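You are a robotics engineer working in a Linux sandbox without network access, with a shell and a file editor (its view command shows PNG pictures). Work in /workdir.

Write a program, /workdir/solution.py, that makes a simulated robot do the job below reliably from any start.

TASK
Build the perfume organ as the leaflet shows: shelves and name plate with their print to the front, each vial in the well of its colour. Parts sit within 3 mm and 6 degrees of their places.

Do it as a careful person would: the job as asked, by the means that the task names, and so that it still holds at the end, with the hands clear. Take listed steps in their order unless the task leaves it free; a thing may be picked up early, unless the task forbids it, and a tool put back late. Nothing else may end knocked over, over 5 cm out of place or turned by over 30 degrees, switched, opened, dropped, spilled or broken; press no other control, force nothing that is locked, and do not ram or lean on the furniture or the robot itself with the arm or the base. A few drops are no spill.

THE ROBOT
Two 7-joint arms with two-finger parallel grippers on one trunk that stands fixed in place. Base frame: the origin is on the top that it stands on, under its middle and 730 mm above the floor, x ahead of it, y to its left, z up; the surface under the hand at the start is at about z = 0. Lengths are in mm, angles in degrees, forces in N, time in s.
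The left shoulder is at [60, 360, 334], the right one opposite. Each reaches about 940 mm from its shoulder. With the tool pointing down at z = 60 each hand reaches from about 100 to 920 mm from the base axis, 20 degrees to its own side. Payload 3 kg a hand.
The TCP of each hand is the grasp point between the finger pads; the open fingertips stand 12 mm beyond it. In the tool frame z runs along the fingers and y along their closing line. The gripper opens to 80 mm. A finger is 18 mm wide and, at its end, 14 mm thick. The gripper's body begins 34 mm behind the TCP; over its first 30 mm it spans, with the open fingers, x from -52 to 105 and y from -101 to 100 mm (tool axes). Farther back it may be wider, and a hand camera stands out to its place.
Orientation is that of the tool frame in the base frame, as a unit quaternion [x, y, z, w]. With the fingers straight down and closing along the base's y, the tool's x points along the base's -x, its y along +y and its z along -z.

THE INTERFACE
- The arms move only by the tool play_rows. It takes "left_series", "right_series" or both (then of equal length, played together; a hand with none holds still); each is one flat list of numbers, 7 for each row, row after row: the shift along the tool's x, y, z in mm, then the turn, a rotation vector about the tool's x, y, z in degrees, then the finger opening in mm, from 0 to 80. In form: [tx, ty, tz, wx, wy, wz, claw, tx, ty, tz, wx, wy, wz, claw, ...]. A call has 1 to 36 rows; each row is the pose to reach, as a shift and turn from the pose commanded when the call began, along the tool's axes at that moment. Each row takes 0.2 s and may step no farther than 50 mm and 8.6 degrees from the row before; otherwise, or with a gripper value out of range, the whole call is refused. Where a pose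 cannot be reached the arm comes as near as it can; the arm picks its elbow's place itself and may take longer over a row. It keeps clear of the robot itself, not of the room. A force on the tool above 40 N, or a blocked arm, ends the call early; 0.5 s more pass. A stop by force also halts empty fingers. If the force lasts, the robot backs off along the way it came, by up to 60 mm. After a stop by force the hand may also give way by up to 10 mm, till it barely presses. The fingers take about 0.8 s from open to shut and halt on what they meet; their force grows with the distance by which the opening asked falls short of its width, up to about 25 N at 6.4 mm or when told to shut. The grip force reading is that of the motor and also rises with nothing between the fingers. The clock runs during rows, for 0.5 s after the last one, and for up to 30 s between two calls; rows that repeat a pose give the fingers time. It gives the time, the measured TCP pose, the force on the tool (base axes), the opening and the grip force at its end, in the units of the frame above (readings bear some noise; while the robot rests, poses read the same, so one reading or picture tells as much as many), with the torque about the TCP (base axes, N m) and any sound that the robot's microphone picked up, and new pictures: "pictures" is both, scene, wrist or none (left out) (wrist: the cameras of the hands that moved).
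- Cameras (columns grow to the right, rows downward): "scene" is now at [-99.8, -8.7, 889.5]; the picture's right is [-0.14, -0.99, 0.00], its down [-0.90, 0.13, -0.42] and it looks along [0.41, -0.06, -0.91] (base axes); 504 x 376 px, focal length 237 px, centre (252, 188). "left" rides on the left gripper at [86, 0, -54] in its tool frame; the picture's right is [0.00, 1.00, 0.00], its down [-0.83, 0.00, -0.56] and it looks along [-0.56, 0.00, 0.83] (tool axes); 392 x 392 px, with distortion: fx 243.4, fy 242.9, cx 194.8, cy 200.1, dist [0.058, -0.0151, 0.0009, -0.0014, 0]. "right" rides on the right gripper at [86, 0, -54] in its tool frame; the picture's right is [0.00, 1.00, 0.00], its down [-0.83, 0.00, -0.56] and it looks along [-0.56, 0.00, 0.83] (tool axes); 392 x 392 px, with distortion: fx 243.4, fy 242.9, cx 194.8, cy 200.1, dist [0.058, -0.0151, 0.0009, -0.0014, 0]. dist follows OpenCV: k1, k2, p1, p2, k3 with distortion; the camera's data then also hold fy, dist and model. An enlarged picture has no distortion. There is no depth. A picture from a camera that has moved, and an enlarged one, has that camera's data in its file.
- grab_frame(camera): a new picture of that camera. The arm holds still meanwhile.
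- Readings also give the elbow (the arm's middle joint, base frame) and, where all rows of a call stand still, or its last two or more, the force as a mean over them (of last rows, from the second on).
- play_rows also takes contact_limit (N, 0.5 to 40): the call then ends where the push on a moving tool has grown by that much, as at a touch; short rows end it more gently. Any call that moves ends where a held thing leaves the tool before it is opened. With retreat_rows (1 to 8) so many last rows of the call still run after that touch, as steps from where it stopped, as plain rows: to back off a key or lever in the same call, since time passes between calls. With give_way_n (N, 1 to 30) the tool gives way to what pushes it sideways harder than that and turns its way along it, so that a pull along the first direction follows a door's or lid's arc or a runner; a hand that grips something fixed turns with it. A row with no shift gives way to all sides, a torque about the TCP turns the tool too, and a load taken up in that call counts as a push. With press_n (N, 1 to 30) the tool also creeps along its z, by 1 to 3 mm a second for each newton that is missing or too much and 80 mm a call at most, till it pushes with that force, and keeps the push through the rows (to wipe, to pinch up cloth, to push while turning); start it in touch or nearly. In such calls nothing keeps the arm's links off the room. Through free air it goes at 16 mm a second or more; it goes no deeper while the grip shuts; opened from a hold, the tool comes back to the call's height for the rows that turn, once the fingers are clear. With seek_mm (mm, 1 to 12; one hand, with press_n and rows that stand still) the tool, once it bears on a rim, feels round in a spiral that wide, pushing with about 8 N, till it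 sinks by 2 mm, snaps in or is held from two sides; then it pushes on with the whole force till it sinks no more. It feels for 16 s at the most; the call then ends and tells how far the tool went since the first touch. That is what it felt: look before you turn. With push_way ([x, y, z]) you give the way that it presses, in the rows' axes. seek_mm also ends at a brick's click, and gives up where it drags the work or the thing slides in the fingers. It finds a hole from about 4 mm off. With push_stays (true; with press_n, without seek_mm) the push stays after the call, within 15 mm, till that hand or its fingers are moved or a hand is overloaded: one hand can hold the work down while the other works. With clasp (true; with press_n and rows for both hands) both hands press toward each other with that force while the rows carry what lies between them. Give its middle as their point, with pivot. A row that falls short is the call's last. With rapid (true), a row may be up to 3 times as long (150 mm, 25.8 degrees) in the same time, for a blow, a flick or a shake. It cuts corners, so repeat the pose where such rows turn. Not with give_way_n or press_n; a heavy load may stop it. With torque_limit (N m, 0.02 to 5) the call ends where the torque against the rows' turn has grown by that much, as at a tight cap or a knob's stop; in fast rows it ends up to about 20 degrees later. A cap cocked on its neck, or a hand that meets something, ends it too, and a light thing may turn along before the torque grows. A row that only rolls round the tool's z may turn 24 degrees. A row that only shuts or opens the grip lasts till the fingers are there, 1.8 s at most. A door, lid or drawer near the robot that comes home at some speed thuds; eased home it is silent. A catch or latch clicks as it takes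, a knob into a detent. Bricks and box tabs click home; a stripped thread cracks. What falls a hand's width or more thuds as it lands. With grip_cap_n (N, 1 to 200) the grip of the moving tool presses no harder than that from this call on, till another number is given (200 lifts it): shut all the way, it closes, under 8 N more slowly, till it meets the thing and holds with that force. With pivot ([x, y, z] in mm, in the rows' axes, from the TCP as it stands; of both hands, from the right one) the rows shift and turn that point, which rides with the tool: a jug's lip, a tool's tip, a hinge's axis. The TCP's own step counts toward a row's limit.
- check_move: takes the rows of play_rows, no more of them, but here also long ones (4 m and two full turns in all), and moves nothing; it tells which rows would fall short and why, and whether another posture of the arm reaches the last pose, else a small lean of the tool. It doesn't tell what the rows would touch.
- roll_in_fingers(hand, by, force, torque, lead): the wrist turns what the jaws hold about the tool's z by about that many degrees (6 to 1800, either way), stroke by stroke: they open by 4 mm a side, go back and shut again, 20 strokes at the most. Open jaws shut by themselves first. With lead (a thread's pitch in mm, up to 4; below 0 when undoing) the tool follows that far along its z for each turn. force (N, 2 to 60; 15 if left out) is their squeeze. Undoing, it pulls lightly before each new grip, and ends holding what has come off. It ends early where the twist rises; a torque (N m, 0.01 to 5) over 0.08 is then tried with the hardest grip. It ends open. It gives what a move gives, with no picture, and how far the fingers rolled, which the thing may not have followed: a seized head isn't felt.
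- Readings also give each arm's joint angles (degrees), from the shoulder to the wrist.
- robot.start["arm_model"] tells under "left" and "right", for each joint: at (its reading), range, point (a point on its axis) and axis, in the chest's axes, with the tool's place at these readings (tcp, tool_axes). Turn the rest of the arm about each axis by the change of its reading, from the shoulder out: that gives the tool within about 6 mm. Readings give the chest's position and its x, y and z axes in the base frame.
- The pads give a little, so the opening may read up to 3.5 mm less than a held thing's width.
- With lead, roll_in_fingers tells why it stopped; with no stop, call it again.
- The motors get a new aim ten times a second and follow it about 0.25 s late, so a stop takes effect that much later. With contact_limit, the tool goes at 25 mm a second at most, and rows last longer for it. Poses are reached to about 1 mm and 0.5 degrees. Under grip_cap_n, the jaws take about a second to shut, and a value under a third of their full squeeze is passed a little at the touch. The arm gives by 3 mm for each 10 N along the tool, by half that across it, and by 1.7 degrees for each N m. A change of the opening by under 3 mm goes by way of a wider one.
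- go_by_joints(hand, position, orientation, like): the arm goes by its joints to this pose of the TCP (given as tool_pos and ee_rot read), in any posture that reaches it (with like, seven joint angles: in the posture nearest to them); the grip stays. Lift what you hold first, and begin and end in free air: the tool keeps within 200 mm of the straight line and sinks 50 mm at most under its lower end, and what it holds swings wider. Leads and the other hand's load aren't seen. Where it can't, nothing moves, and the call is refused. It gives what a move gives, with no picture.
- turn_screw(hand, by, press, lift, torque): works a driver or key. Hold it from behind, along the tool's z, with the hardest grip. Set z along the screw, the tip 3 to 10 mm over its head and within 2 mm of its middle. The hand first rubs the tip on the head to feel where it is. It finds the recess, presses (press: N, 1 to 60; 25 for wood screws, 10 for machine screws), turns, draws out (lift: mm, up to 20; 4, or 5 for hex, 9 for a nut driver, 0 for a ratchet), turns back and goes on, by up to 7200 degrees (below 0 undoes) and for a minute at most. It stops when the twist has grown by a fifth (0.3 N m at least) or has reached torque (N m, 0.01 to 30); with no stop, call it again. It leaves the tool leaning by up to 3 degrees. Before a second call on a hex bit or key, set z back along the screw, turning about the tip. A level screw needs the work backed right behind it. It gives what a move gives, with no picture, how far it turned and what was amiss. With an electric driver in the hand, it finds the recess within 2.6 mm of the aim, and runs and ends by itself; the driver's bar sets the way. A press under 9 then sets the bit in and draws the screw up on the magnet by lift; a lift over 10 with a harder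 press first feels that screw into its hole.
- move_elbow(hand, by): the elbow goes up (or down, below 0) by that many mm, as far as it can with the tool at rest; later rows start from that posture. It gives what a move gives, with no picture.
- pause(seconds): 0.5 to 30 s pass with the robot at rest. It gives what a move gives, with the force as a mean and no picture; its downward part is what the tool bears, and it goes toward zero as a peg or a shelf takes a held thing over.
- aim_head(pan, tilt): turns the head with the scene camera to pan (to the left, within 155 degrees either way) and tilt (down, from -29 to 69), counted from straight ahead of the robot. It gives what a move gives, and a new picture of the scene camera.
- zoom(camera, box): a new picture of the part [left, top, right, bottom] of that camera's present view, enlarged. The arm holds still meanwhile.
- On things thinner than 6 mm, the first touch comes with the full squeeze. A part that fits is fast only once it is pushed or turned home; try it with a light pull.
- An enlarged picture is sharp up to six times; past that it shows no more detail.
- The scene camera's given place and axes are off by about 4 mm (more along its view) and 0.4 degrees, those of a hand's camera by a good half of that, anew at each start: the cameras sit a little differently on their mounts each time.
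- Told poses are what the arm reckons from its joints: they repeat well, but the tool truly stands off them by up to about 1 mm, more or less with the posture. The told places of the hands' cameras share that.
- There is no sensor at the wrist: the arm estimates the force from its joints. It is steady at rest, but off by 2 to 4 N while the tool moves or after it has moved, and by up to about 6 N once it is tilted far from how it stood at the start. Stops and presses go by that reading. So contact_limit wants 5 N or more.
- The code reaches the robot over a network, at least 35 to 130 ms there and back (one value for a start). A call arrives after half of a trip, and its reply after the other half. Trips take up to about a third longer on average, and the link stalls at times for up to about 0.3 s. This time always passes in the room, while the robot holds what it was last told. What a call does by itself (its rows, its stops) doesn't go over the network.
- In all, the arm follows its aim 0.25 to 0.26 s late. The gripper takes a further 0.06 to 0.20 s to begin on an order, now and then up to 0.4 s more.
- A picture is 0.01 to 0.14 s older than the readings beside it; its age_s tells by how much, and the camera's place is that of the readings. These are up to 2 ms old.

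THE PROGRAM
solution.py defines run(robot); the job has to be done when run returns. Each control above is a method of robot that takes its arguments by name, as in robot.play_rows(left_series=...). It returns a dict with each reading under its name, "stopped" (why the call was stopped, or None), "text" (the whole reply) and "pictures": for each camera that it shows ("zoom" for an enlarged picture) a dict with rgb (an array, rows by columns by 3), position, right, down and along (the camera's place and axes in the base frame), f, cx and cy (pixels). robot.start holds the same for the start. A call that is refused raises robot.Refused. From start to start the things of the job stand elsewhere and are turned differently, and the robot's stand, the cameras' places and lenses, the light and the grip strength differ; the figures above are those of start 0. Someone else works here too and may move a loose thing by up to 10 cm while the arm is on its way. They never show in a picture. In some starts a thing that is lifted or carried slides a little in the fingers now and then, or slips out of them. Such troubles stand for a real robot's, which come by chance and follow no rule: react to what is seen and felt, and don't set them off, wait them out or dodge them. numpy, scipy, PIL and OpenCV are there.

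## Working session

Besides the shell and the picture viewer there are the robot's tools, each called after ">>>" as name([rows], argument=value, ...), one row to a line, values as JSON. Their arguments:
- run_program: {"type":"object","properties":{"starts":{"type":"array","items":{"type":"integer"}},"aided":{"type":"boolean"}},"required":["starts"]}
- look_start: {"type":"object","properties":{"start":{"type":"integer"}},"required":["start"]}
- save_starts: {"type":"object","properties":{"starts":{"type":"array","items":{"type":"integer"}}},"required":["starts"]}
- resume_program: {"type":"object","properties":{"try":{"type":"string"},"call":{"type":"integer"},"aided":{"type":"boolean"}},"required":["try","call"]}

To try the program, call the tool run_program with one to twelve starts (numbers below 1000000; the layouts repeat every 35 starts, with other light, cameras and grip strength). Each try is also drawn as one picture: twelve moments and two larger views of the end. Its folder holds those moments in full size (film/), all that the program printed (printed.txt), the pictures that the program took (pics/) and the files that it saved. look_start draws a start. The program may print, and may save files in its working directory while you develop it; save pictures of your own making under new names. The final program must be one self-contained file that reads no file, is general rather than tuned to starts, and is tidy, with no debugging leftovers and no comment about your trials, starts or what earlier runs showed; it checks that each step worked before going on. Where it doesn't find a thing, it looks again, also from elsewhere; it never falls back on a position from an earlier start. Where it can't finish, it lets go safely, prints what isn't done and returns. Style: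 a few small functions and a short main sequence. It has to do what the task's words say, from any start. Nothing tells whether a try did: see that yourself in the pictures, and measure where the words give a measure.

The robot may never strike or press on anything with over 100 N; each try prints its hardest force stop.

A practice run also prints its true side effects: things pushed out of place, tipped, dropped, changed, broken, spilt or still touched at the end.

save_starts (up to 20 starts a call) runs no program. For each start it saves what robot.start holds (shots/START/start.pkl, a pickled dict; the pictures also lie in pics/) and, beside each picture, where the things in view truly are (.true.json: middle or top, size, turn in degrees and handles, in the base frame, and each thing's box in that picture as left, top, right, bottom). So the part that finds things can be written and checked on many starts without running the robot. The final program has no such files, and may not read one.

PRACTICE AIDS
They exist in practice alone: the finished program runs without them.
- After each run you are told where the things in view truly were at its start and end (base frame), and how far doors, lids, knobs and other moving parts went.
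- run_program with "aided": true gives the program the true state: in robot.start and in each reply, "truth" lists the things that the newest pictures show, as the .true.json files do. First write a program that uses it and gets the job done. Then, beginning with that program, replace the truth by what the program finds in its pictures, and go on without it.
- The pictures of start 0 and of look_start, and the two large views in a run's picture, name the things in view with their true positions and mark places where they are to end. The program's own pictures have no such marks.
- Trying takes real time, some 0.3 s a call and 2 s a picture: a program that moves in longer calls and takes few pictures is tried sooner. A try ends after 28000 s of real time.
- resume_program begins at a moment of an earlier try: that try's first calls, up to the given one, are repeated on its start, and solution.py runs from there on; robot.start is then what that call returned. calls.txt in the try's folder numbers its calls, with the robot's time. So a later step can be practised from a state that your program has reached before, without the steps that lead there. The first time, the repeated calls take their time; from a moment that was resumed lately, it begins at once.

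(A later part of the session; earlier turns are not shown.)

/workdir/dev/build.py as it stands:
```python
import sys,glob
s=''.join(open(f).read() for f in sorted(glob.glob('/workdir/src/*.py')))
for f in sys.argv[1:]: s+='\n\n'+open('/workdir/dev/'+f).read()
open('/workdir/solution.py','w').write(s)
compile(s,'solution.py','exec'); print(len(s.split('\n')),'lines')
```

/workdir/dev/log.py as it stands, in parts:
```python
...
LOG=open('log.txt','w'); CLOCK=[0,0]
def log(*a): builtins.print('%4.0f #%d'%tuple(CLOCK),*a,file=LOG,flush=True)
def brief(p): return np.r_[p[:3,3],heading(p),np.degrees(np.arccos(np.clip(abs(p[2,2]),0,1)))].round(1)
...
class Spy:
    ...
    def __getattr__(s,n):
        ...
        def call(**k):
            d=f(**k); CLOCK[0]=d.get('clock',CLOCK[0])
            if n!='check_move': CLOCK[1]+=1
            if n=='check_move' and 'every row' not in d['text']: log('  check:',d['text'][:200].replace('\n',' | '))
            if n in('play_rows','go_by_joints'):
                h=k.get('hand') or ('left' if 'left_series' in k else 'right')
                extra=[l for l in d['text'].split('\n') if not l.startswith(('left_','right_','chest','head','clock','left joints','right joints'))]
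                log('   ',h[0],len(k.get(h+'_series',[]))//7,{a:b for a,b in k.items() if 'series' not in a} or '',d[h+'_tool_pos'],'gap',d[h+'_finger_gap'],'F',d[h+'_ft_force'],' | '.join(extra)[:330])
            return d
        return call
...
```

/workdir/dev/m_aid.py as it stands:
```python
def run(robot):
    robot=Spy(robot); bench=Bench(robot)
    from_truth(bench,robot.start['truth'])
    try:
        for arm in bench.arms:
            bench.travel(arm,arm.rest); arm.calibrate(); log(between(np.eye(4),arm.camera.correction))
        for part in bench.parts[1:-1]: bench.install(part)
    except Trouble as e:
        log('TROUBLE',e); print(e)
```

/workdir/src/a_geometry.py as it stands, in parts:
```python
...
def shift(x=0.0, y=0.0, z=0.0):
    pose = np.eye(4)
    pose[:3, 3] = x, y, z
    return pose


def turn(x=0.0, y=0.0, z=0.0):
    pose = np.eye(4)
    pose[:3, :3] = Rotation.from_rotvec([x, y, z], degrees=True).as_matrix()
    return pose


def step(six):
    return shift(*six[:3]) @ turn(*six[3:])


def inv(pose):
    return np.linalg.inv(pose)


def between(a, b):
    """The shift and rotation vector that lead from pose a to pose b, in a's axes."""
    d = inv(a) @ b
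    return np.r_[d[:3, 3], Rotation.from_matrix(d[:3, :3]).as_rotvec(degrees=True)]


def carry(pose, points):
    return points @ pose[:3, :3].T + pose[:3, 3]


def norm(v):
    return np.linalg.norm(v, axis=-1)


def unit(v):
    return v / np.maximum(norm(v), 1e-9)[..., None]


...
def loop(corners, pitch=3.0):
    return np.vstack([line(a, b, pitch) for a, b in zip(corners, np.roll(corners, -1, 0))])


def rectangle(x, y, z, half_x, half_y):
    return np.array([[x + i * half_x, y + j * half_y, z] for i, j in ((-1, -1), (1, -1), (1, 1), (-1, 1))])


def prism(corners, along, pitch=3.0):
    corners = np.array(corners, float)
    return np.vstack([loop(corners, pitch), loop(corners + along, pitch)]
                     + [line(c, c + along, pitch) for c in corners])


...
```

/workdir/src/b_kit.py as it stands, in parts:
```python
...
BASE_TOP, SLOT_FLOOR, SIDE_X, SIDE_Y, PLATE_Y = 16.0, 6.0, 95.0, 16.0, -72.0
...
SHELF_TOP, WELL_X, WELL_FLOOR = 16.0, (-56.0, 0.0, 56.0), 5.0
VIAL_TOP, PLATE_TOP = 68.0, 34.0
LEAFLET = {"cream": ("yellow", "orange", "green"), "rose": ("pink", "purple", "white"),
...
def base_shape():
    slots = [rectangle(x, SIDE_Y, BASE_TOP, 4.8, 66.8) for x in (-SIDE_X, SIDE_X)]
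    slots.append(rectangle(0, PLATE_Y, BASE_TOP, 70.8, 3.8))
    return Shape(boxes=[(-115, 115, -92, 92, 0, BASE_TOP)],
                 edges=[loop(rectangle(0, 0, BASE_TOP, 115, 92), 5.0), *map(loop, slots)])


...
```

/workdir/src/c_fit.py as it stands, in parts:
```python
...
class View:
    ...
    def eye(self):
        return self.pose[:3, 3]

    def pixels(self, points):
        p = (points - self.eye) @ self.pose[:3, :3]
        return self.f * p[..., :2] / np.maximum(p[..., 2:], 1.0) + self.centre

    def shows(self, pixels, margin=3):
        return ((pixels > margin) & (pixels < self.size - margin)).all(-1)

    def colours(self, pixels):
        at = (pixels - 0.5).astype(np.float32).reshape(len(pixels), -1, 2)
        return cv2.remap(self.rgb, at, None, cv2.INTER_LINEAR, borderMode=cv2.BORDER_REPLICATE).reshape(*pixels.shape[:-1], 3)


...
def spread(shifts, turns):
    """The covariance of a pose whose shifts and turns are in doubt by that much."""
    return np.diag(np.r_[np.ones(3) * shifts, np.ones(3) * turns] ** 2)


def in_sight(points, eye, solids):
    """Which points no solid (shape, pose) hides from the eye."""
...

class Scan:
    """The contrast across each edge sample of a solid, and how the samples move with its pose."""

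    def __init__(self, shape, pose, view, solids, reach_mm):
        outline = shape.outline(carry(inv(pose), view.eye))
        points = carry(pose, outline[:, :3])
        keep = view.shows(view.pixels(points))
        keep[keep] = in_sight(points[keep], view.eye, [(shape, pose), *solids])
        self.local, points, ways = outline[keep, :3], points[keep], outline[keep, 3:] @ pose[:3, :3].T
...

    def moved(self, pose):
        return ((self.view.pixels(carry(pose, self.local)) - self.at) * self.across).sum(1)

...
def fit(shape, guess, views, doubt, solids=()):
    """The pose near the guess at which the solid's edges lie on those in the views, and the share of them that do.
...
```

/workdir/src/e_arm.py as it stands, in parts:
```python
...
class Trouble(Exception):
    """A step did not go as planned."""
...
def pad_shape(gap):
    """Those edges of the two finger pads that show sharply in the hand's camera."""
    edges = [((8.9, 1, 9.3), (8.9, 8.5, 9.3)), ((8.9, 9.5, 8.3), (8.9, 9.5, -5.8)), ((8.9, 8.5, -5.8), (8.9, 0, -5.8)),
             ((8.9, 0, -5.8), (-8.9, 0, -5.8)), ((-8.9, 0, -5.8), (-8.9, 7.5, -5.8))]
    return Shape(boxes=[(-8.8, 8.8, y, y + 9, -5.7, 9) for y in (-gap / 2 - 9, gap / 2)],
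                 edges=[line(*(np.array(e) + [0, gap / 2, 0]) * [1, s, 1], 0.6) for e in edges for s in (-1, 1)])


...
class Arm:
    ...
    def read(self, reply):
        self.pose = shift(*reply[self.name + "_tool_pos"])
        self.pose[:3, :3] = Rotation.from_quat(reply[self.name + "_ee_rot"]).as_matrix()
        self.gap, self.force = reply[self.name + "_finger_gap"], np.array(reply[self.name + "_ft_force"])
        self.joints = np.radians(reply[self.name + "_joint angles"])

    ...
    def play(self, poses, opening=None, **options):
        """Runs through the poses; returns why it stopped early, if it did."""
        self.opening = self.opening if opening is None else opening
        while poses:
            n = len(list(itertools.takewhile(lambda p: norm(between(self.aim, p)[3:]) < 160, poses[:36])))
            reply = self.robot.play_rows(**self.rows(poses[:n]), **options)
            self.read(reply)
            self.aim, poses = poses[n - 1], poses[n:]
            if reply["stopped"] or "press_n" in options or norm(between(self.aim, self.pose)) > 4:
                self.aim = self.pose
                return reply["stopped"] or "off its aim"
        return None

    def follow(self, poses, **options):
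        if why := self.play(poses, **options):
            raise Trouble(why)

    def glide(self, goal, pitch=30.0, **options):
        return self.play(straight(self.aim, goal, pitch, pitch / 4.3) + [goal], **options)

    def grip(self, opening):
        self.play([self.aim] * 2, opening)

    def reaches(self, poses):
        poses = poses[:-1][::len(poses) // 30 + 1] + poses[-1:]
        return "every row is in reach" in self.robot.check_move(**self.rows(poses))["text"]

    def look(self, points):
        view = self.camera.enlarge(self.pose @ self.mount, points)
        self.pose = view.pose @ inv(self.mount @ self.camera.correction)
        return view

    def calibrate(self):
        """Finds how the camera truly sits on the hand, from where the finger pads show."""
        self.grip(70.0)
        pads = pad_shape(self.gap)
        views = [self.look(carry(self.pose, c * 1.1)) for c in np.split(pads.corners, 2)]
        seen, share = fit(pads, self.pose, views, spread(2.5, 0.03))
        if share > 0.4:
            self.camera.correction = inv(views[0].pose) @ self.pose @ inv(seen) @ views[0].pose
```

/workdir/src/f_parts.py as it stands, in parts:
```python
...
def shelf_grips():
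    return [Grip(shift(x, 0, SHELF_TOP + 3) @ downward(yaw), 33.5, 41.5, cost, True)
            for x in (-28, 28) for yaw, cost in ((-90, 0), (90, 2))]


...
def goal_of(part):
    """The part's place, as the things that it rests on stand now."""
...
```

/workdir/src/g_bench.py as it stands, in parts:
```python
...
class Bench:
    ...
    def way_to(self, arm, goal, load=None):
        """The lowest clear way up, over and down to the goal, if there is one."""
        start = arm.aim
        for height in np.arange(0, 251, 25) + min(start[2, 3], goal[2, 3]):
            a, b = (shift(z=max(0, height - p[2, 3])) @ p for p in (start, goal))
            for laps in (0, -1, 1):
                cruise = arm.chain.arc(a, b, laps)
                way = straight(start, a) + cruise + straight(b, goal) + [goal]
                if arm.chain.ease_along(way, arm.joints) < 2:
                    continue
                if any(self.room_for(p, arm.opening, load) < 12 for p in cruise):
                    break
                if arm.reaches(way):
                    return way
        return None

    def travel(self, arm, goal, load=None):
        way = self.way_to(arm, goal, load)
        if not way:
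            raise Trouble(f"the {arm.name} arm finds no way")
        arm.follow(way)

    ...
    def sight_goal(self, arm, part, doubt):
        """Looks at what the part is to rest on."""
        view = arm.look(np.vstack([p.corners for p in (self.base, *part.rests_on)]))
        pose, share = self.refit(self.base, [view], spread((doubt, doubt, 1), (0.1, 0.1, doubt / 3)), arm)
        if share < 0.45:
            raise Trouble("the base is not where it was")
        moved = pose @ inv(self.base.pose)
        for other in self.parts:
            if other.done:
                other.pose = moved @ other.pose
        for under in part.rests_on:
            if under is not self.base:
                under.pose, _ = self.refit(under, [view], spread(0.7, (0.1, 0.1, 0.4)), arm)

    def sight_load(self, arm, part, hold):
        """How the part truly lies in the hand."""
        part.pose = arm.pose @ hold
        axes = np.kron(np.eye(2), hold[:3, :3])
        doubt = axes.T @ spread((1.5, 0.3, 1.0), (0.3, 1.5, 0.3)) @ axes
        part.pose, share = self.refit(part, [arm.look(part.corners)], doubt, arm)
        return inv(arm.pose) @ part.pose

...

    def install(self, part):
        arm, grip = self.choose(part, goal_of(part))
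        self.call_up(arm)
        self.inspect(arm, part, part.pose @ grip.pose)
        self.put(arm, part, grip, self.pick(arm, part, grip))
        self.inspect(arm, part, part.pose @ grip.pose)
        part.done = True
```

View /workdir/dev/m.png

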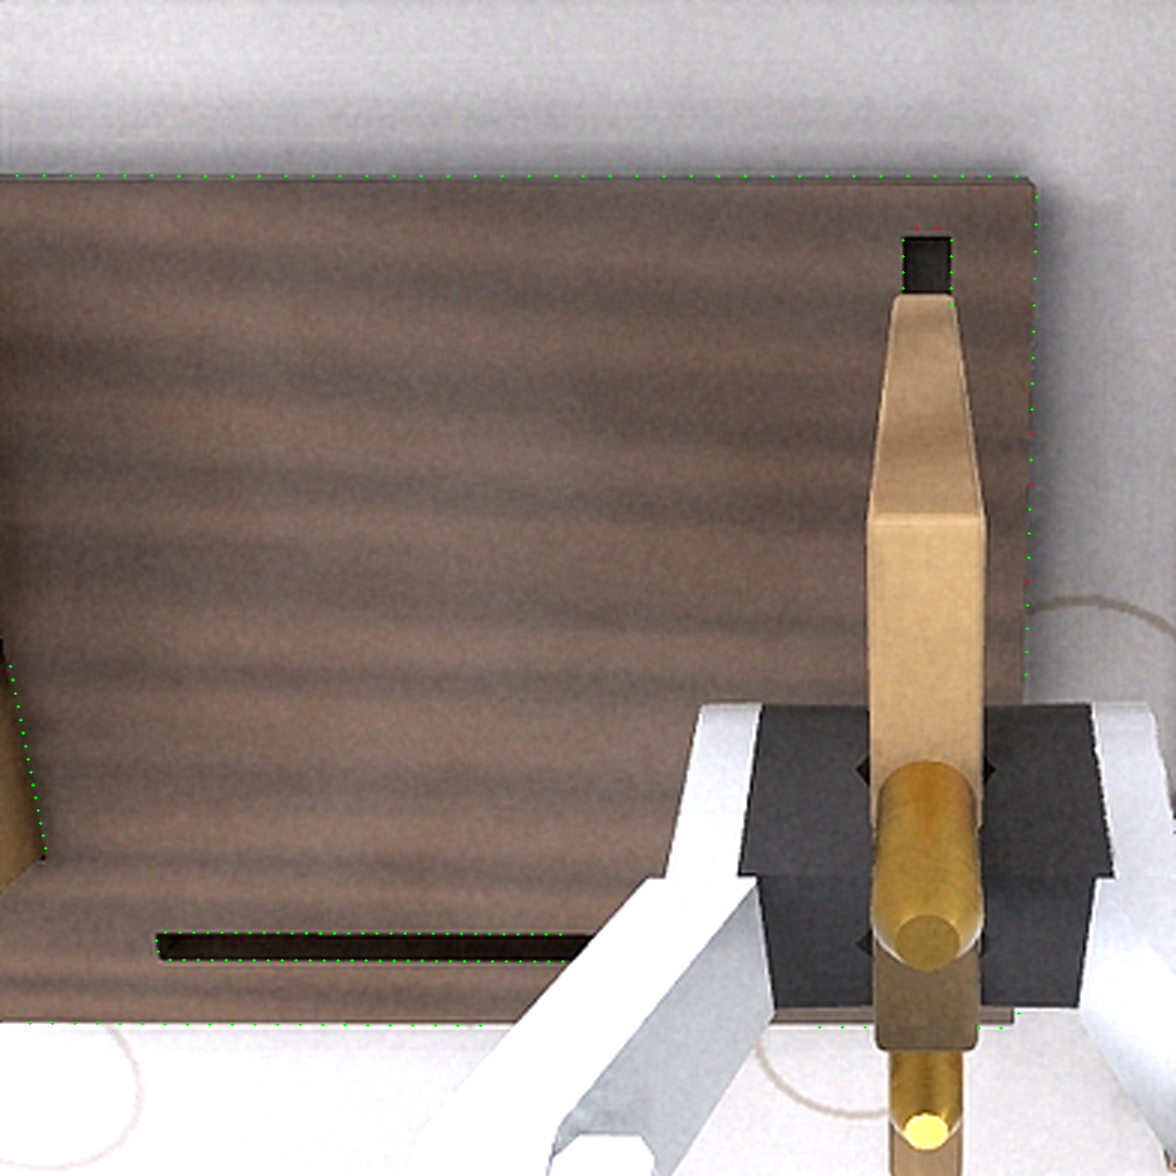

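```bash
cd /workdir && python3 - <<'E'
s=open('src/c_fit.py').read()
a=s.index('class Scan:'); b=s.index('    def moved(')
s=s[:a]+'''def telling_edges(shape, pose, view, solids):
    """The solid's edge samples that show in the view on their own: their places on it, pixels and directions."""
    outline = shape.outline(carry(inv(pose), view.eye))
    points = carry(pose, outline[:, :3])
    keep = view.shows(view.pixels(points))
    keep[keep] = in_sight(points[keep], view.eye, [(shape, pose), *solids])
    outline, points = outline[keep], points[keep]
    at = view.pixels(points)
    along = unit(view.pixels(points + 0.1 * outline[:, 3:] @ pose[:3, :3].T) - at)
    lengthwise, across = (np.abs(((at - at[:, None]) * way[:, None]).sum(2)) for way in (along, along[:, ::-1] * [1, -1]))
    near = lengthwise < 2.7 * view.f / norm(points - view.eye)[:, None]
    crowded = (near & (across > 0.8) & (across < 3.5) & (np.abs(along @ along.T) > 0.98)).any(1)
    keep = ~crowded & (points[:, 2] > min(TRAY_TOP + 0.5, carry(pose, shape.corners)[:, 2].max() - 3))
    return outline[keep, :3], at[keep], along[keep]


class Scan:
    """The contrast across each edge sample of a solid, and how the samples move with its pose."""

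    def __init__(self, shape, pose, view, solids, reach_mm):
        self.local, self.at, along = telling_edges(shape, pose, view, solids)
        self.view, self.across = view, along[:, ::-1] * [1, -1]
        self.scale = view.f / norm(carry(pose, shape.middle) - view.eye)
        self.reach = int(np.clip(reach_mm * self.scale, 5, 90))
        about = shift(*shape.middle)
        self.slopes = np.array([self.moved(pose @ about @ step(1e-2 * e) @ inv(about)) for e in np.eye(6)]).T * 1e2
        if len(self.at):
            offsets = np.arange(-self.reach, self.reach + 1)[:, None, None] * self.across[:, None, None]
            strip = view.colours(self.at[:, None, None] + offsets + np.arange(-2, 3)[:, None] * along[:, None, None])
            self.change = norm(gaussian_filter1d(strip.mean(2), 1.0, axis=1, order=1))
            self.contrast = self.change / (self.change + 1.5 + 0.03 * gaussian_filter1d(strip.mean((2, 3)), 2.0, axis=1))

'''+s[b:]
open('src/c_fit.py','w').write(s)

s=open('src/b_kit.py').read()
s=s.replace("4.8, 66.8","4.5, 66.45").replace("70.8, 3.8","70.45, 3.45")
s=s.replace("edges=[loop(rectangle(0, 0, BASE_TOP, 115, 92), 5.0), *map(loop, slots)])","edges=[prism(rectangle(0, 0, 0, 114.9, 91.9), (0, 0, BASE_TOP), 5.0), *map(loop, slots)])")
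s=s.replace("VIAL_TOP, PLATE_TOP = 68.0, 34.0","VIAL_TOP, PLATE_TOP, TRAY_TOP = 68.0, 34.0, 12.0")
open('src/b_kit.py','w').write(s)

s=open('src/e_arm.py').read()
a=s.index('    def calibrate')
s=s[:a]+'''    def calibrate(self):
        """Finds how the camera truly sits on the hand, from where the finger pads show."""
        self.grip(70.0)
        pads = pad_shape(self.gap)
        views = [self.look(carry(self.pose, corners * 1.1)) for corners in np.split(pads.corners, 2)]
        for view in views:
            view.pose = self.pose @ self.mount
        seen, share = fit(pads, self.pose, views, spread(2.5, 0.03))
        if share > 0.4:
            self.camera.correction = inv(seen @ self.mount) @ self.pose @ self.mount
'''
s=s.replace('''            if reply["stopped"] or "press_n" in options or norm(between(self.aim, self.pose)) > 4:''','''            if reply["stopped"] or "press_n" in options or norm(between(self.aim, self.pose)) > (20 if poses else 5):''')
open('src/e_arm.py','w').write(s)

s=open('src/g_bench.py').read()
s=s.replace('''        start = arm.aim
        for height''','''        start, refusals = arm.aim, 0
        for height''')
s=s.replace('''                if arm.reaches(way):
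                    return way
        return None''','''                if arm.reaches(way):
                    return way
                refusals += 1
            if refusals > 2:
                break
        return None''')
s=s.replace("spread((doubt, doubt, 1), (0.1, 0.1, doubt / 3))","spread((doubt, doubt, 1), (0.25, 0.25, doubt / 3))")
s=s.replace("spread(0.7, (0.1, 0.1, 0.4))","spread(0.7, (0.3, 0.3, 0.4))")
a=s.index('    def put'); b=s.index('    def install')
s=s[:a]+'''    def sink(self, arm, tool, above):
        """Lowers the hand to the tool's pose; where its load meets a rim, it tries a little to the side."""
        for k in range(14):
            aside = shift(*0.5 * np.sqrt(k) * np.array([np.cos(2.4 * k), np.sin(2.4 * k)]))
            arm.glide(shift(z=above) @ aside @ tool, 3)
            lag = shift(*(arm.aim - arm.pose)[:2, 3] * 0.7)
            arm.glide(shift(z=-1) @ lag @ aside @ tool, 1.0, contact_limit=5)
            if (arm.pose - tool)[2, 3] < 1.5:
                return lag @ aside
        raise Trouble("it does not go in")

    def put(self, arm, part, grip, hold):
        self.travel(arm, shift(z=70) @ goal_of(part) @ inv(hold), (part, hold))
        part.pose = arm.pose @ hold
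        self.sight_goal(arm, part, 4)
        hold = self.sight_load(arm, part, hold)
        arm.glide(shift(z=part.depth + 14) @ goal_of(part) @ inv(hold), 15)
        part.pose = arm.pose @ hold
        self.sight_goal(arm, part, 1)
        goal = goal_of(part)
        if "side" in part.name:
            corner = lambda y, z, tilt: goal @ shift(0, 66 + y, z) @ turn(x=-tilt) @ shift(y=-66) @ inv(hold)
            aside = self.sink(arm, corner(-2.5, 6, 3), 7)
            arm.glide(aside @ corner(0.8, 6, 3), 1.5)
            arm.glide(aside @ corner(0.8, 6, 0), 1.5)
            arm.glide(aside @ corner(0.3, -1.5, 0), 1.0, contact_limit=5)
        else:
            aside = self.sink(arm, shift(z=part.depth - 5) @ goal @ inv(hold), 8)
            arm.glide(shift(z=-1.5) @ aside @ goal @ inv(hold), 1.2, contact_limit=5)
        part.pose = arm.pose @ hold
        arm.grip(grip.opening)
        arm.glide(arm.aim @ shift(z=-30), 6)

'''+s[b:]
open('src/g_bench.py','w').write(s)

s=open('dev/log.py').read()
s=s.replace("""                log('   ',h[0],len(""","""                s.last=('   ',h[0],len(""").replace("""' | '.join(extra)[:330])
""","""' | '.join(extra).replace('the force on the tool changed by as much as was asked; the commanded pose now lies on the row\\'s line, as far along as the tool got','touch')[:330])
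""")
s+='''
_play=Arm.play
def play(self,poses,*a,**k):
    r=_play(self,poses,*a,**k); log(*self.robot.last,'err',(self.pose-poses[-1])[:3,3].round(1)); return r
Arm.play=play
'''
open('dev/log.py','w').write(s)
E
python3 dev/build.py log.py m_aid.py
```

```text
820 lines
```

>>> run_program(starts=[0], aided=true)

```text
start 0: the program ran to its end; ended at 103 s after 82 calls; force stops 0; side effects: none; picture: runs/015_start0/film.png
truly, at the start (base frame, mm): organ base middle [382.0, -19.0, 8.0], turned -92.0 degrees; stepped side middle [353.0, -359.0, 52.0], turned -95.0 degrees; stepped side middle [349.0, -404.0, 52.0], turned -95.0 degrees; green organ shelf middle [184.0, 194.0, 8.0], turned -91.0 degrees; black essence vial middle [433.0, -262.0, 43.0], turned -95.0 degrees; red essence vial middle [294.0, -195.0, 43.0], turned -95.0 degrees; blue essence vial middle [357.0, -311.0, 43.0], turned -95.0 degrees; pink organ shelf middle [377.0, 257.0, 20.0], turned -82.0 degrees; pink essence vial middle [438.0, -207.0, 43.0], turned -95.0 degrees; purple essence vial middle [285.0, -305.0, 43.0], turned -95.0 degrees; white essence vial middle [361.0, -256.0, 43.0], turned -95.0 degrees; cream organ shelf middle [275.0, 278.0, 20.0], turned -90.0 degrees; yellow essence vial middle [366.0, -201.0, 43.0], turned -95.0 degrees; orange essence vial middle [428.0, -317.0, 43.0], turned -95.0 degrees; green essence vial middle [290.0, -250.0, 43.0], turned -95.0 degrees; name plate middle [485.0, 280.0, 21.0], turned -90.0 degrees
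truly, at the end (base frame, mm): organ base middle [383.0, -19.0, 8.0], turned -92.0 degrees; stepped side middle [402.0, 75.0, 54.0], turned -92.0 degrees; stepped side middle [396.0, -114.0, 54.0], turned -92.0 degrees; green organ shelf middle [184.0, 194.0, 8.0], turned -91.0 degrees; black essence vial middle [433.0, -262.0, 43.0], turned -95.0 degrees; red essence vial middle [294.0, -195.0, 43.0], turned -95.0 degrees; blue essence vial middle [357.0, -311.0, 43.0], turned -95.0 degrees; pink organ shelf middle [377.0, 257.0, 20.0], turned -82.0 degrees; pink essence vial middle [438.0, -207.0, 43.0], turned -95.0 degrees; purple essence vial middle [285.0, -305.0, 43.0], turned -95.0 degrees; white essence vial middle [361.0, -256.0, 43.0], turned -95.0 degrees; cream organ shelf middle [275.0, 278.0, 20.0], turned -90.0 degrees; yellow essence vial middle [366.0, -201.0, 43.0], turned -95.0 degrees; orange essence vial middle [428.0, -317.0, 43.0], turned -95.0 degrees; green essence vial middle [290.0, -250.0, 43.0], turned -95.0 degrees; name plate middle [485.0, 280.0, 21.0], turned -90.0 degrees
off its aim
```

```bash
cd /workdir && cat runs/015_start0/log.txt | cut -c1-230 | head -150
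```

```text
   5 #1     l 22  [219.8, 799.8, 419.2] gap 79.9 F [0.1, 2.2, 0.0]  err [-0.2 -0.2 -0.8]
   6 #2     l 2  [220.1, 799.7, 419.2] gap 70.0 F [-0.4, 2.1, 0.0]  err [ 0.1 -0.3 -0.8]
   6 #4 [-0.27  0.36  0.44  0.   -0.    0.  ]
  10 #5     r 15  [219.4, -800.0, 420.1] gap 79.9 F [1.9, 1.1, 0.5]  err [-0.6  0.   0.1]
  11 #6     r 2  [219.5, -800.0, 419.8] gap 70.0 F [1.9, 0.9, 0.5]  err [-0.5  0.  -0.2]
  11 #8 [-1.    0.23 -4.27 -0.01  0.01  0.03]
  11 #8 install left side
  11 #8 choose left side
  11 #8   -> left [ 0. 33. 75. -0. -0. 90.]
  22 #10     l 16  [389.3, -326.8, 164.2] gap 70.0 F [1.0, 0.7, -0.4]  err [0.4 0.2 0.2]
  24 #12     l 2  [386.0, -362.4, 163.7] gap 70.0 F [-0.3, 2.9, -0.2]  err [ 0.1 -0.5 -0.3]
  24 #13   fit 1 left side 0.84 d [ 0.39  0.1   0.15 -0.05 -0.    0.5 ] at [ 353.1 -359.4    4.1  -94.5    0. ]
  24 #13 pick left left side
  26 #14     l 2  [386.5, -362.2, 124.1] gap 24.1 F [-0.6, 1.9, -0.9]  err [ 0.4 -0.2 -0. ]
  28 #15     l 5  [386.4, -362.2, 93.0] gap 24.1 F [-1.2, 0.4, 1.3]  err [ 0.4 -0.2 -0.1]
  30 #16     l 7 {'contact_limit': 7} [386.4, -361.9, 78.6] gap 24.1 F [-1.4, -0.4, 0.1]  err [ 0.4  0.1 -0.5]
  31 #17     l 2  [386.4, -362.0, 78.7] gap 7.6 F [-1.6, 0.1, 0.5]  err [ 0.4 -0.  -0.4]
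  33 #18     l 7  [386.7, -362.6, 109.1] gap 7.6 F [-0.3, 1.2, -1.5]  err [ 0.7 -0.6 -0. ]
  33 #18 put left left side
  37 #19     l 18  [435.0, 74.4, 150.2] gap 7.7 F [-0.9, 0.6, 0.4]  err [ 0.3  0.2 -0.4]
  37 #20   fit 2 base 1.00 d [0.09 1.18 0.8  0.14 0.03 0.38] at [383.2 -19.1   0.8 -91.6   0.1]
  37 #21   fit 3 left side 1.00 d [-0.05 -0.85  0.54 -0.41  0.07  0.15] at [401.2  75.7  76.5 -91.9   0.5]
  39 #22     l 5  [435.0, 74.5, 105.0] gap 7.7 F [0.2, 0.9, 0.1]  err [-0.2  0.1 -0.3]
  39 #23   fit 4 base 0.99 d [-0.08  0.1   0.03  0.06  0.01 -0.17] at [383.3 -19.1   0.8 -91.8   0.2]
  41 #24     l 6  [437.2, 73.8, 96.3] gap 7.7 F [-0.6, 2.1, -0.5]  err [ 0.3 -0.4  0.2]
  44 #25     l 10 {'contact_limit': 5} [436.8, 74.5, 88.1] gap 7.7 F [-1.3, -0.1, 0.6]  err [ 0. -0.  0.]
  45 #26     l 4  [439.1, 74.1, 88.6] gap 7.7 F [-3.0, -0.4, 0.3]  err [-1.  -0.3 -0.5]
  47 #27     l 10  [436.2, 74.2, 87.3] gap 7.7 F [-2.8, 0.4, 0.9]  err [ 0.1 -0.4 -0.2]
  50 #28     l 9 {'contact_limit': 5} [436.1, 74.3, 80.8] gap 7.7 F [0.8, 0.3, 3.6]  err [ 0.5 -0.3  0.8]
  51 #29     l 2  [436.2, 74.2, 79.8] gap 23.8 F [0.2, 0.3, 0.0]  err [ 0.6 -0.4 -0.2]
  53 #30     l 6  [435.2, 74.5, 109.9] gap 23.8 F [-0.3, 0.9, -1.8]  err [-0.2 -0.  -0.1]
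  54 #31     l 3  [436.7, 109.4, 165.9] gap 23.8 F [-0.7, 0.2, -0.9]  err [ 0.1 -0.2 -0.4]
  55 #33     l 3  [434.2, 39.3, 166.7] gap 23.8 F [0.5, 0.4, 1.0]  err [-0.3 -0.3  0.2]
  55 #34   fit 5 left side 0.84 d [ 0.2  -0.27 -0.67 -0.13  0.15 -0.05] at [402.3  74.9   5.7 -91.8   0.1]
  55 #34 install right side
  55 #34 choose right side
  55 #34   -> left [  0.    33.    75.    15.69 -15.69  89.  ]
  61 #35     l 12  [356.7, -368.8, 158.5] gap 23.8 F [0.0, 3.1, 0.4]  err [ 0.7  0.7 -0.4]
  61 #36   check: left hand would fall short: row 1, 2 (row 1: the arm would meet the other arm; short by 35.0 mm and 0.0 degrees; no clear posture reaches the last pose from here; it does with the tool turned by [-11.
  61 #36   check: left hand would fall short: row 2, 3, 4 (row 2: the arm would meet the other arm; short by 35.0 mm and 0.0 degrees; no clear posture reaches the last pose from here; it does with the tool turned by [-
  61 #36   check: left hand would fall short: row 3, 4, 5, 6 (row 3: the arm would meet the other arm; short by 28.0 mm and 0.0 degrees; no clear posture reaches the last pose from here; it does with the tool turned by
  61 #36   check: left hand would fall short: row 1, 2, 3 (row 1: the arm would meet the other arm; short by 25.0 mm and 0.0 degrees; no clear posture reaches the last pose from here; it does with the tool turned by [-
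  61 #36   check: left hand would fall short: row 2, 3, 4, 5 (row 2: the arm would meet the other arm; short by 24.0 mm and 0.0 degrees; no clear posture reaches the last pose from here; it does with the tool turned by
  61 #36   check: left hand would fall short: row 3, 4, 5, 6, 7 (row 3: the arm would meet the other arm; short by 22.0 mm and 0.0 degrees; no clear posture reaches the last pose from here; it does with the tool turned
  64 #37     l 3  [386.0, -407.1, 170.0] gap 23.8 F [-0.8, 2.9, -1.1]  err [ 0.3  0.1 -0.8]
  64 #38   fit 6 right side 0.80 d [0.6  1.7  2.   0.38 0.29 0.41] at [ 350.6 -404.8    6.   -94.6    0.5]
  64 #38 pick left right side
  66 #39     l 3  [367.4, -407.2, 123.6] gap 23.8 F [0.4, 1.9, 0.2]  err [ 0.  -0.5  0.2]
  68 #40     l 5  [379.2, -407.4, 94.7] gap 23.8 F [-0.8, 0.1, 0.6]  err [1.1 0.  0.4]
  70 #41     l 7 {'contact_limit': 7} [383.9, -406.9, 81.9] gap 23.8 F [-0.3, 2.3, -1.0]  err [0.9 0.8 0.7]
  71 #42     l 2  [384.3, -406.9, 81.4] gap 7.6 F [-0.8, 2.6, 0.0]  err [1.3 0.8 0.2]
  73 #43     l 7  [383.0, -406.7, 111.1] gap 7.6 F [-0.7, 1.8, -2.1]  err [-0.   1.  -0.1]
  73 #43 put left right side
  76 #44     l 14  [430.3, -113.0, 150.8] gap 7.6 F [-0.8, 1.4, 1.6]  err [ 0.1  1.7 -1.3]
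  76 #45   fit 7 base 0.97 d [ 0.39 -0.39 -0.12 -0.04 -0.09  0.11] at [382.9 -19.4   0.7 -91.7   0.2]
  76 #46   fit 8 right side 0.98 d [-0.16 -1.96 -1.66 -0.39 -0.43  0.12] at [ 395.6 -113.1   73.7  -91.9    0.6]
  78 #47     l 4  [431.5, -114.9, 106.5] gap 7.6 F [0.1, 1.9, 0.5]  err [ 0.1  0.9 -1.3]
  78 #48   fit 9 base 0.91 d [-0.09  0.06  0.19  0.   -0.   -0.05] at [382.9 -19.3   0.9 -91.7   0.2]
  80 #49     l 6  [433.3, -114.6, 97.4] gap 7.6 F [-1.1, 0.8, 0.3]  err [ 0.4  1.2 -1.1]
  83 #50     l 10 {'contact_limit': 5} [433.4, -115.3, 89.6] gap 7.6 F [-0.1, 2.8, 0.0]  err [ 0.8  1.3 -0.9]
  84 #51     l 4  [434.8, -115.7, 89.9] gap 7.6 F [-3.1, 3.2, -1.4]  err [-1.1  1.  -1.6]
  87 #52     l 10  [431.8, -115.4, 89.1] gap 7.6 F [-2.5, 2.3, 0.6]  err [-0.1  1.2 -0.9]
  89 #53     l 9 {'contact_limit': 5} [431.6, -115.5, 83.0] gap 7.6 F [-0.4, 1.5, 3.3]  err [0.2 1.1 0.5]
  90 #54     l 2  [431.4, -115.3, 80.9] gap 23.6 F [-1.2, 2.5, -1.3]  err [ 0.   1.3 -1.6]
  92 #55     l 6  [421.4, -115.1, 108.7] gap 23.6 F [0.1, 1.9, -0.9]  err [ 0.7  1.2 -1.9]
  93 #56     l 3  [400.4, -77.2, 158.8] gap 23.6 F [-1.3, 0.4, 0.5]  err [-0.1  1.6 -1.6]
  94 #58     l 3  [397.9, -147.9, 159.4] gap 23.6 F [-0.4, 3.1, -0.3]  err [-0.4  0.9 -1.7]
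  94 #59   fit 10 right side 0.92 d [-0.55 -0.2  -0.16 -0.68  0.65  0.07] at [ 396.4 -114.6    5.7  -91.7    0.3]
  94 #59 install cream shelf
  94 #59 choose cream shelf
  94 #59   -> right [-28.   0.  19.  -0.   0. -90.]
 103 #61     l 13  [218.9, 803.0, 412.6] gap 23.6 F [0.6, -0.3, -1.6]  err [-1.1  3.  -7.4]
 103 #61 TROUBLE off its aim
```

```bash
cd /workdir && python3 - <<'E'
s=open('src/e_arm.py').read()
a=s.index("            self.aim, poses = poses[n - 1], poses[n:]"); b=s.index("    def follow")
s=s[:a]+'''            miss = between(poses[n - 1], self.pose)
            if reply["stopped"] or norm(miss) > 25:
                self.aim = self.pose
                return reply["stopped"] or f"the {self.name} arm falls short"
            self.aim, poses = poses[n - 1] @ step(miss * (0.5 if norm(miss) < 1.5 else 1.0)), poses[n:]
        return None

'''+s[b:]
open('src/e_arm.py','w').write(s)
s=open('src/g_bench.py').read()
s=s.replace('''            lag = shift(*(arm.aim - arm.pose)[:2, 3] * 0.7)
            arm.glide(shift(z=-1) @ lag @ aside @ tool, 1.0, contact_limit=5)
            if (arm.pose - tool)[2, 3] < 1.5:
                return lag @ aside''','''            arm.glide(shift(z=-1) @ aside @ tool, 1.0, contact_limit=5)
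            if (arm.pose - tool)[2, 3] < 1.5:
                return aside''')
open('src/g_bench.py','w').write(s)
E
python3 dev/build.py log.py m_aid.py
```

```text
820 lines
```

>>> run_program(starts=[0], aided=true)

```text
start 0: the program ran to its end; ended at 126 s after 94 calls; force stops 0; side effects: og shelf is still touched; picture: runs/016_start0/film.png
truly, at the start (base frame, mm): organ base middle [382.0, -19.0, 8.0], turned -92.0 degrees; stepped side middle [353.0, -359.0, 52.0], turned -95.0 degrees; stepped side middle [349.0, -404.0, 52.0], turned -95.0 degrees; green organ shelf middle [184.0, 194.0, 8.0], turned -91.0 degrees; black essence vial middle [433.0, -262.0, 43.0], turned -95.0 degrees; red essence vial middle [294.0, -195.0, 43.0], turned -95.0 degrees; blue essence vial middle [357.0, -311.0, 43.0], turned -95.0 degrees; pink organ shelf middle [377.0, 257.0, 20.0], turned -82.0 degrees; pink essence vial middle [438.0, -207.0, 43.0], turned -95.0 degrees; purple essence vial middle [285.0, -305.0, 43.0], turned -95.0 degrees; white essence vial middle [361.0, -256.0, 43.0], turned -95.0 degrees; cream organ shelf middle [275.0, 278.0, 20.0], turned -90.0 degrees; yellow essence vial middle [366.0, -201.0, 43.0], turned -95.0 degrees; orange essence vial middle [428.0, -317.0, 43.0], turned -95.0 degrees; green essence vial middle [290.0, -250.0, 43.0], turned -95.0 degrees; name plate middle [485.0, 280.0, 21.0], turned -90.0 degrees
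truly, at the end (base frame, mm): organ base middle [383.0, -19.0, 8.0], turned -92.0 degrees; stepped side middle [396.0, -114.0, 54.0], turned -92.0 degrees; green organ shelf middle [184.0, 194.0, 8.0], turned -91.0 degrees; black essence vial middle [433.0, -262.0, 43.0], turned -95.0 degrees; red essence vial middle [294.0, -195.0, 43.0], turned -95.0 degrees; blue essence vial middle [357.0, -311.0, 43.0], turned -95.0 degrees; pink organ shelf middle [377.0, 257.0, 20.0], turned -82.0 degrees; purple essence vial middle [285.0, -305.0, 43.0], turned -95.0 degrees; white essence vial middle [361.0, -256.0, 43.0], turned -95.0 degrees; cream organ shelf middle [275.0, 279.0, 20.0], turned -89.0 degrees; yellow essence vial middle [366.0, -201.0, 43.0], turned -95.0 degrees; orange essence vial middle [428.0, -317.0, 43.0], turned -95.0 degrees; green essence vial middle [290.0, -250.0, 43.0], turned -95.0 degrees; name plate middle [485.0, 280.0, 21.0], turned -90.0 degrees; shelf board middle [377.0, 279.0, 6.0], turned -90.0 degrees
the fingers missed the cream shelf
```

```bash
cd /workdir; sed -n '/install cream/,$p' runs/016_start0/log.txt | cut -c1-200 | head -110
```

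```text
  97 #59 install cream shelf
  97 #59 choose cream shelf
  97 #59   -> right [-28.   0.  19.  -0.   0. -90.]
 107 #61     l 13  [219.5, 800.6, 419.9] gap 23.6 F [-0.7, -0.1, -1.0]  err [-0.5  0.6 -0.1]
 116 #63     r 3  [275.8, 271.2, 116.8] gap 70.0 F [1.0, 0.2, 0.7]  err [0.8 0.2 0.8]
 119 #65     r 3  [275.5, 339.8, 115.8] gap 70.0 F [2.2, -0.2, 0.1]  err [ 0.5 -1.2 -0.2]
 119 #66   fit 11 cream shelf 1.00 d [-0.51  1.3   0.37 -0.4   0.14  0.52] at [276.3 278.5  12.4 -89.5   0.4]
 119 #66 pick right cream shelf
 121 #67     r 3  [276.8, 306.6, 76.4] gap 41.9 F [0.6, 0.8, 0.2]  err [ 0.3  0.2 -0. ]
 122 #68     r 5  [277.0, 306.7, 45.7] gap 41.9 F [1.1, 0.5, 0.3]  err [0.7 0.3 0.3]
 124 #69     r 7 {'contact_limit': 7} [276.2, 306.6, 31.3] gap 41.9 F [1.4, 0.5, 1.7]  err [ 0.   0.1 -0.1]
 126 #70     r 2  [276.3, 306.6, 31.3] gap 27.2 F [0.7, 1.0, 1.9]  err [ 0.1  0.1 -0.1]
 126 #70 TROUBLE the fingers missed the cream shelf
```

```bash
cd /workdir && sed -i 's/downward(yaw), 33.5, 41.5/downward(yaw), 27.4, 41.5/' src/f_parts.py && python3 - <<'E'
s=open('dev/log.py').read()
s=s.replace("def log(*a): builtins.print('%4.0f #%d'%tuple(CLOCK),","T0=time.time()\ndef log(*a): builtins.print('%4.0f'%(time.time()-T0),'%4.0f #%d'%tuple(CLOCK),")
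open('dev/log.py','w').write(s)
E
ls -l --time-style=full-iso runs/016_start0 | awk '{print $7,$9}' | sort | head -40; cat runs/016_start0/calls.txt | tail -22; python3 dev/build.py log.py m_aid.py
```

```text
 
00:00:00.000000000 calls.txt
00:00:00.000000000 film.png
19:00:33.248332112 solution.py
19:01:12.097370341 fit001.jpg
19:01:12.099646090 fit001.pkl
19:01:34.306173934 fit002.jpg
19:01:34.307705385 fit002.pkl
19:01:36.019202829 fit003.jpg
19:01:36.021540100 fit003.pkl
19:01:40.285371530 fit004.jpg
19:01:40.288247102 fit004.pkl
19:02:09.101372746 fit005.jpg
19:02:09.103585653 fit005.pkl
19:02:25.529373439 fit006.jpg
19:02:25.530769162 fit006.pkl
19:02:44.585464091 fit007.jpg
19:02:44.587206522 fit007.pkl
19:02:46.155320594 fit008.jpg
19:02:46.161374309 fit008.pkl
19:02:49.935230588 fit009.jpg
19:02:49.936876199 fit009.pkl
19:03:16.521375589 fit010.jpg
19:03:16.522518404 fit010.pkl
19:03:50.423921232 pics
19:03:50.985377043 fit011.jpg
19:03:50.989377043 fit011.pkl
19:04:00.121377428 log.txt
19:04:00.121377428 printed.txt
19:04:38.209379035 film
73 94.5 s play_rows
74 94.5 s check_move
75 95.7 s play_rows
76 95.7 s zoom
77 95.8 s check_move
78 96.9 s play_rows
79 96.9 s zoom
80 97.8 s check_move
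81 103.3 s play_rows
82 107.2 s play_rows
83 107.4 s check_move
84 115.2 s play_rows
85 116.5 s play_rows
86 116.5 s zoom
87 116.6 s check_move
88 119.1 s play_rows
89 119.1 s zoom
90 119.6 s check_move
91 120.8 s play_rows
92 122.3 s play_rows
93 124.2 s play_rows
94 125.6 s play_rows
821 lines
```

>>> run_program(starts=[0], aided=true)

```text
start 0: the program ran to its end; ended at 266 s after 223 calls; force stops 0; side effects: og vial orange is still touched; picture: runs/017_start0/film.png
truly, at the start (base frame, mm): organ base middle [382.0, -19.0, 8.0], turned -92.0 degrees; stepped side middle [353.0, -359.0, 52.0], turned -95.0 degrees; stepped side middle [349.0, -404.0, 52.0], turned -95.0 degrees; green organ shelf middle [184.0, 194.0, 8.0], turned -91.0 degrees; black essence vial middle [433.0, -262.0, 43.0], turned -95.0 degrees; red essence vial middle [294.0, -195.0, 43.0], turned -95.0 degrees; blue essence vial middle [357.0, -311.0, 43.0], turned -95.0 degrees; pink organ shelf middle [377.0, 257.0, 20.0], turned -82.0 degrees; pink essence vial middle [438.0, -207.0, 43.0], turned -95.0 degrees; purple essence vial middle [285.0, -305.0, 43.0], turned -95.0 degrees; white essence vial middle [361.0, -256.0, 43.0], turned -95.0 degrees; cream organ shelf middle [275.0, 278.0, 20.0], turned -90.0 degrees; yellow essence vial middle [366.0, -201.0, 43.0], turned -95.0 degrees; orange essence vial middle [428.0, -317.0, 43.0], turned -95.0 degrees; green essence vial middle [290.0, -250.0, 43.0], turned -95.0 degrees; name plate middle [485.0, 280.0, 21.0], turned -90.0 degrees
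truly, at the end (base frame, mm): organ base middle [384.0, -19.0, 8.0], turned -92.0 degrees; stepped side middle [403.0, 76.0, 54.0], turned -92.0 degrees; stepped side middle [397.0, -114.0, 54.0], turned -92.0 degrees; green organ shelf middle [357.0, -17.0, 40.0], turned -92.0 degrees; black essence vial middle [433.0, -262.0, 43.0], turned -95.0 degrees; red essence vial middle [294.0, -195.0, 43.0], turned -95.0 degrees; blue essence vial middle [357.0, -311.0, 43.0], turned -95.0 degrees; pink organ shelf middle [400.0, -19.0, 68.0], turned -91.0 degrees; pink essence vial middle [438.0, -207.0, 43.0], turned -95.0 degrees; purple essence vial middle [285.0, -305.0, 43.0], turned -95.0 degrees; white essence vial middle [361.0, -256.0, 43.0], turned -95.0 degrees; cream organ shelf middle [445.0, -20.0, 96.0], turned -92.0 degrees; yellow essence vial middle [447.0, 36.0, 128.0], turned -92.0 degrees; orange essence vial middle [444.0, -21.0, 194.0], turned -91.0 degrees; green essence vial middle [290.0, -250.0, 43.0], turned -95.0 degrees; name plate middle [485.0, 280.0, 21.0], turned -90.0 degrees
the base is not where it was
```

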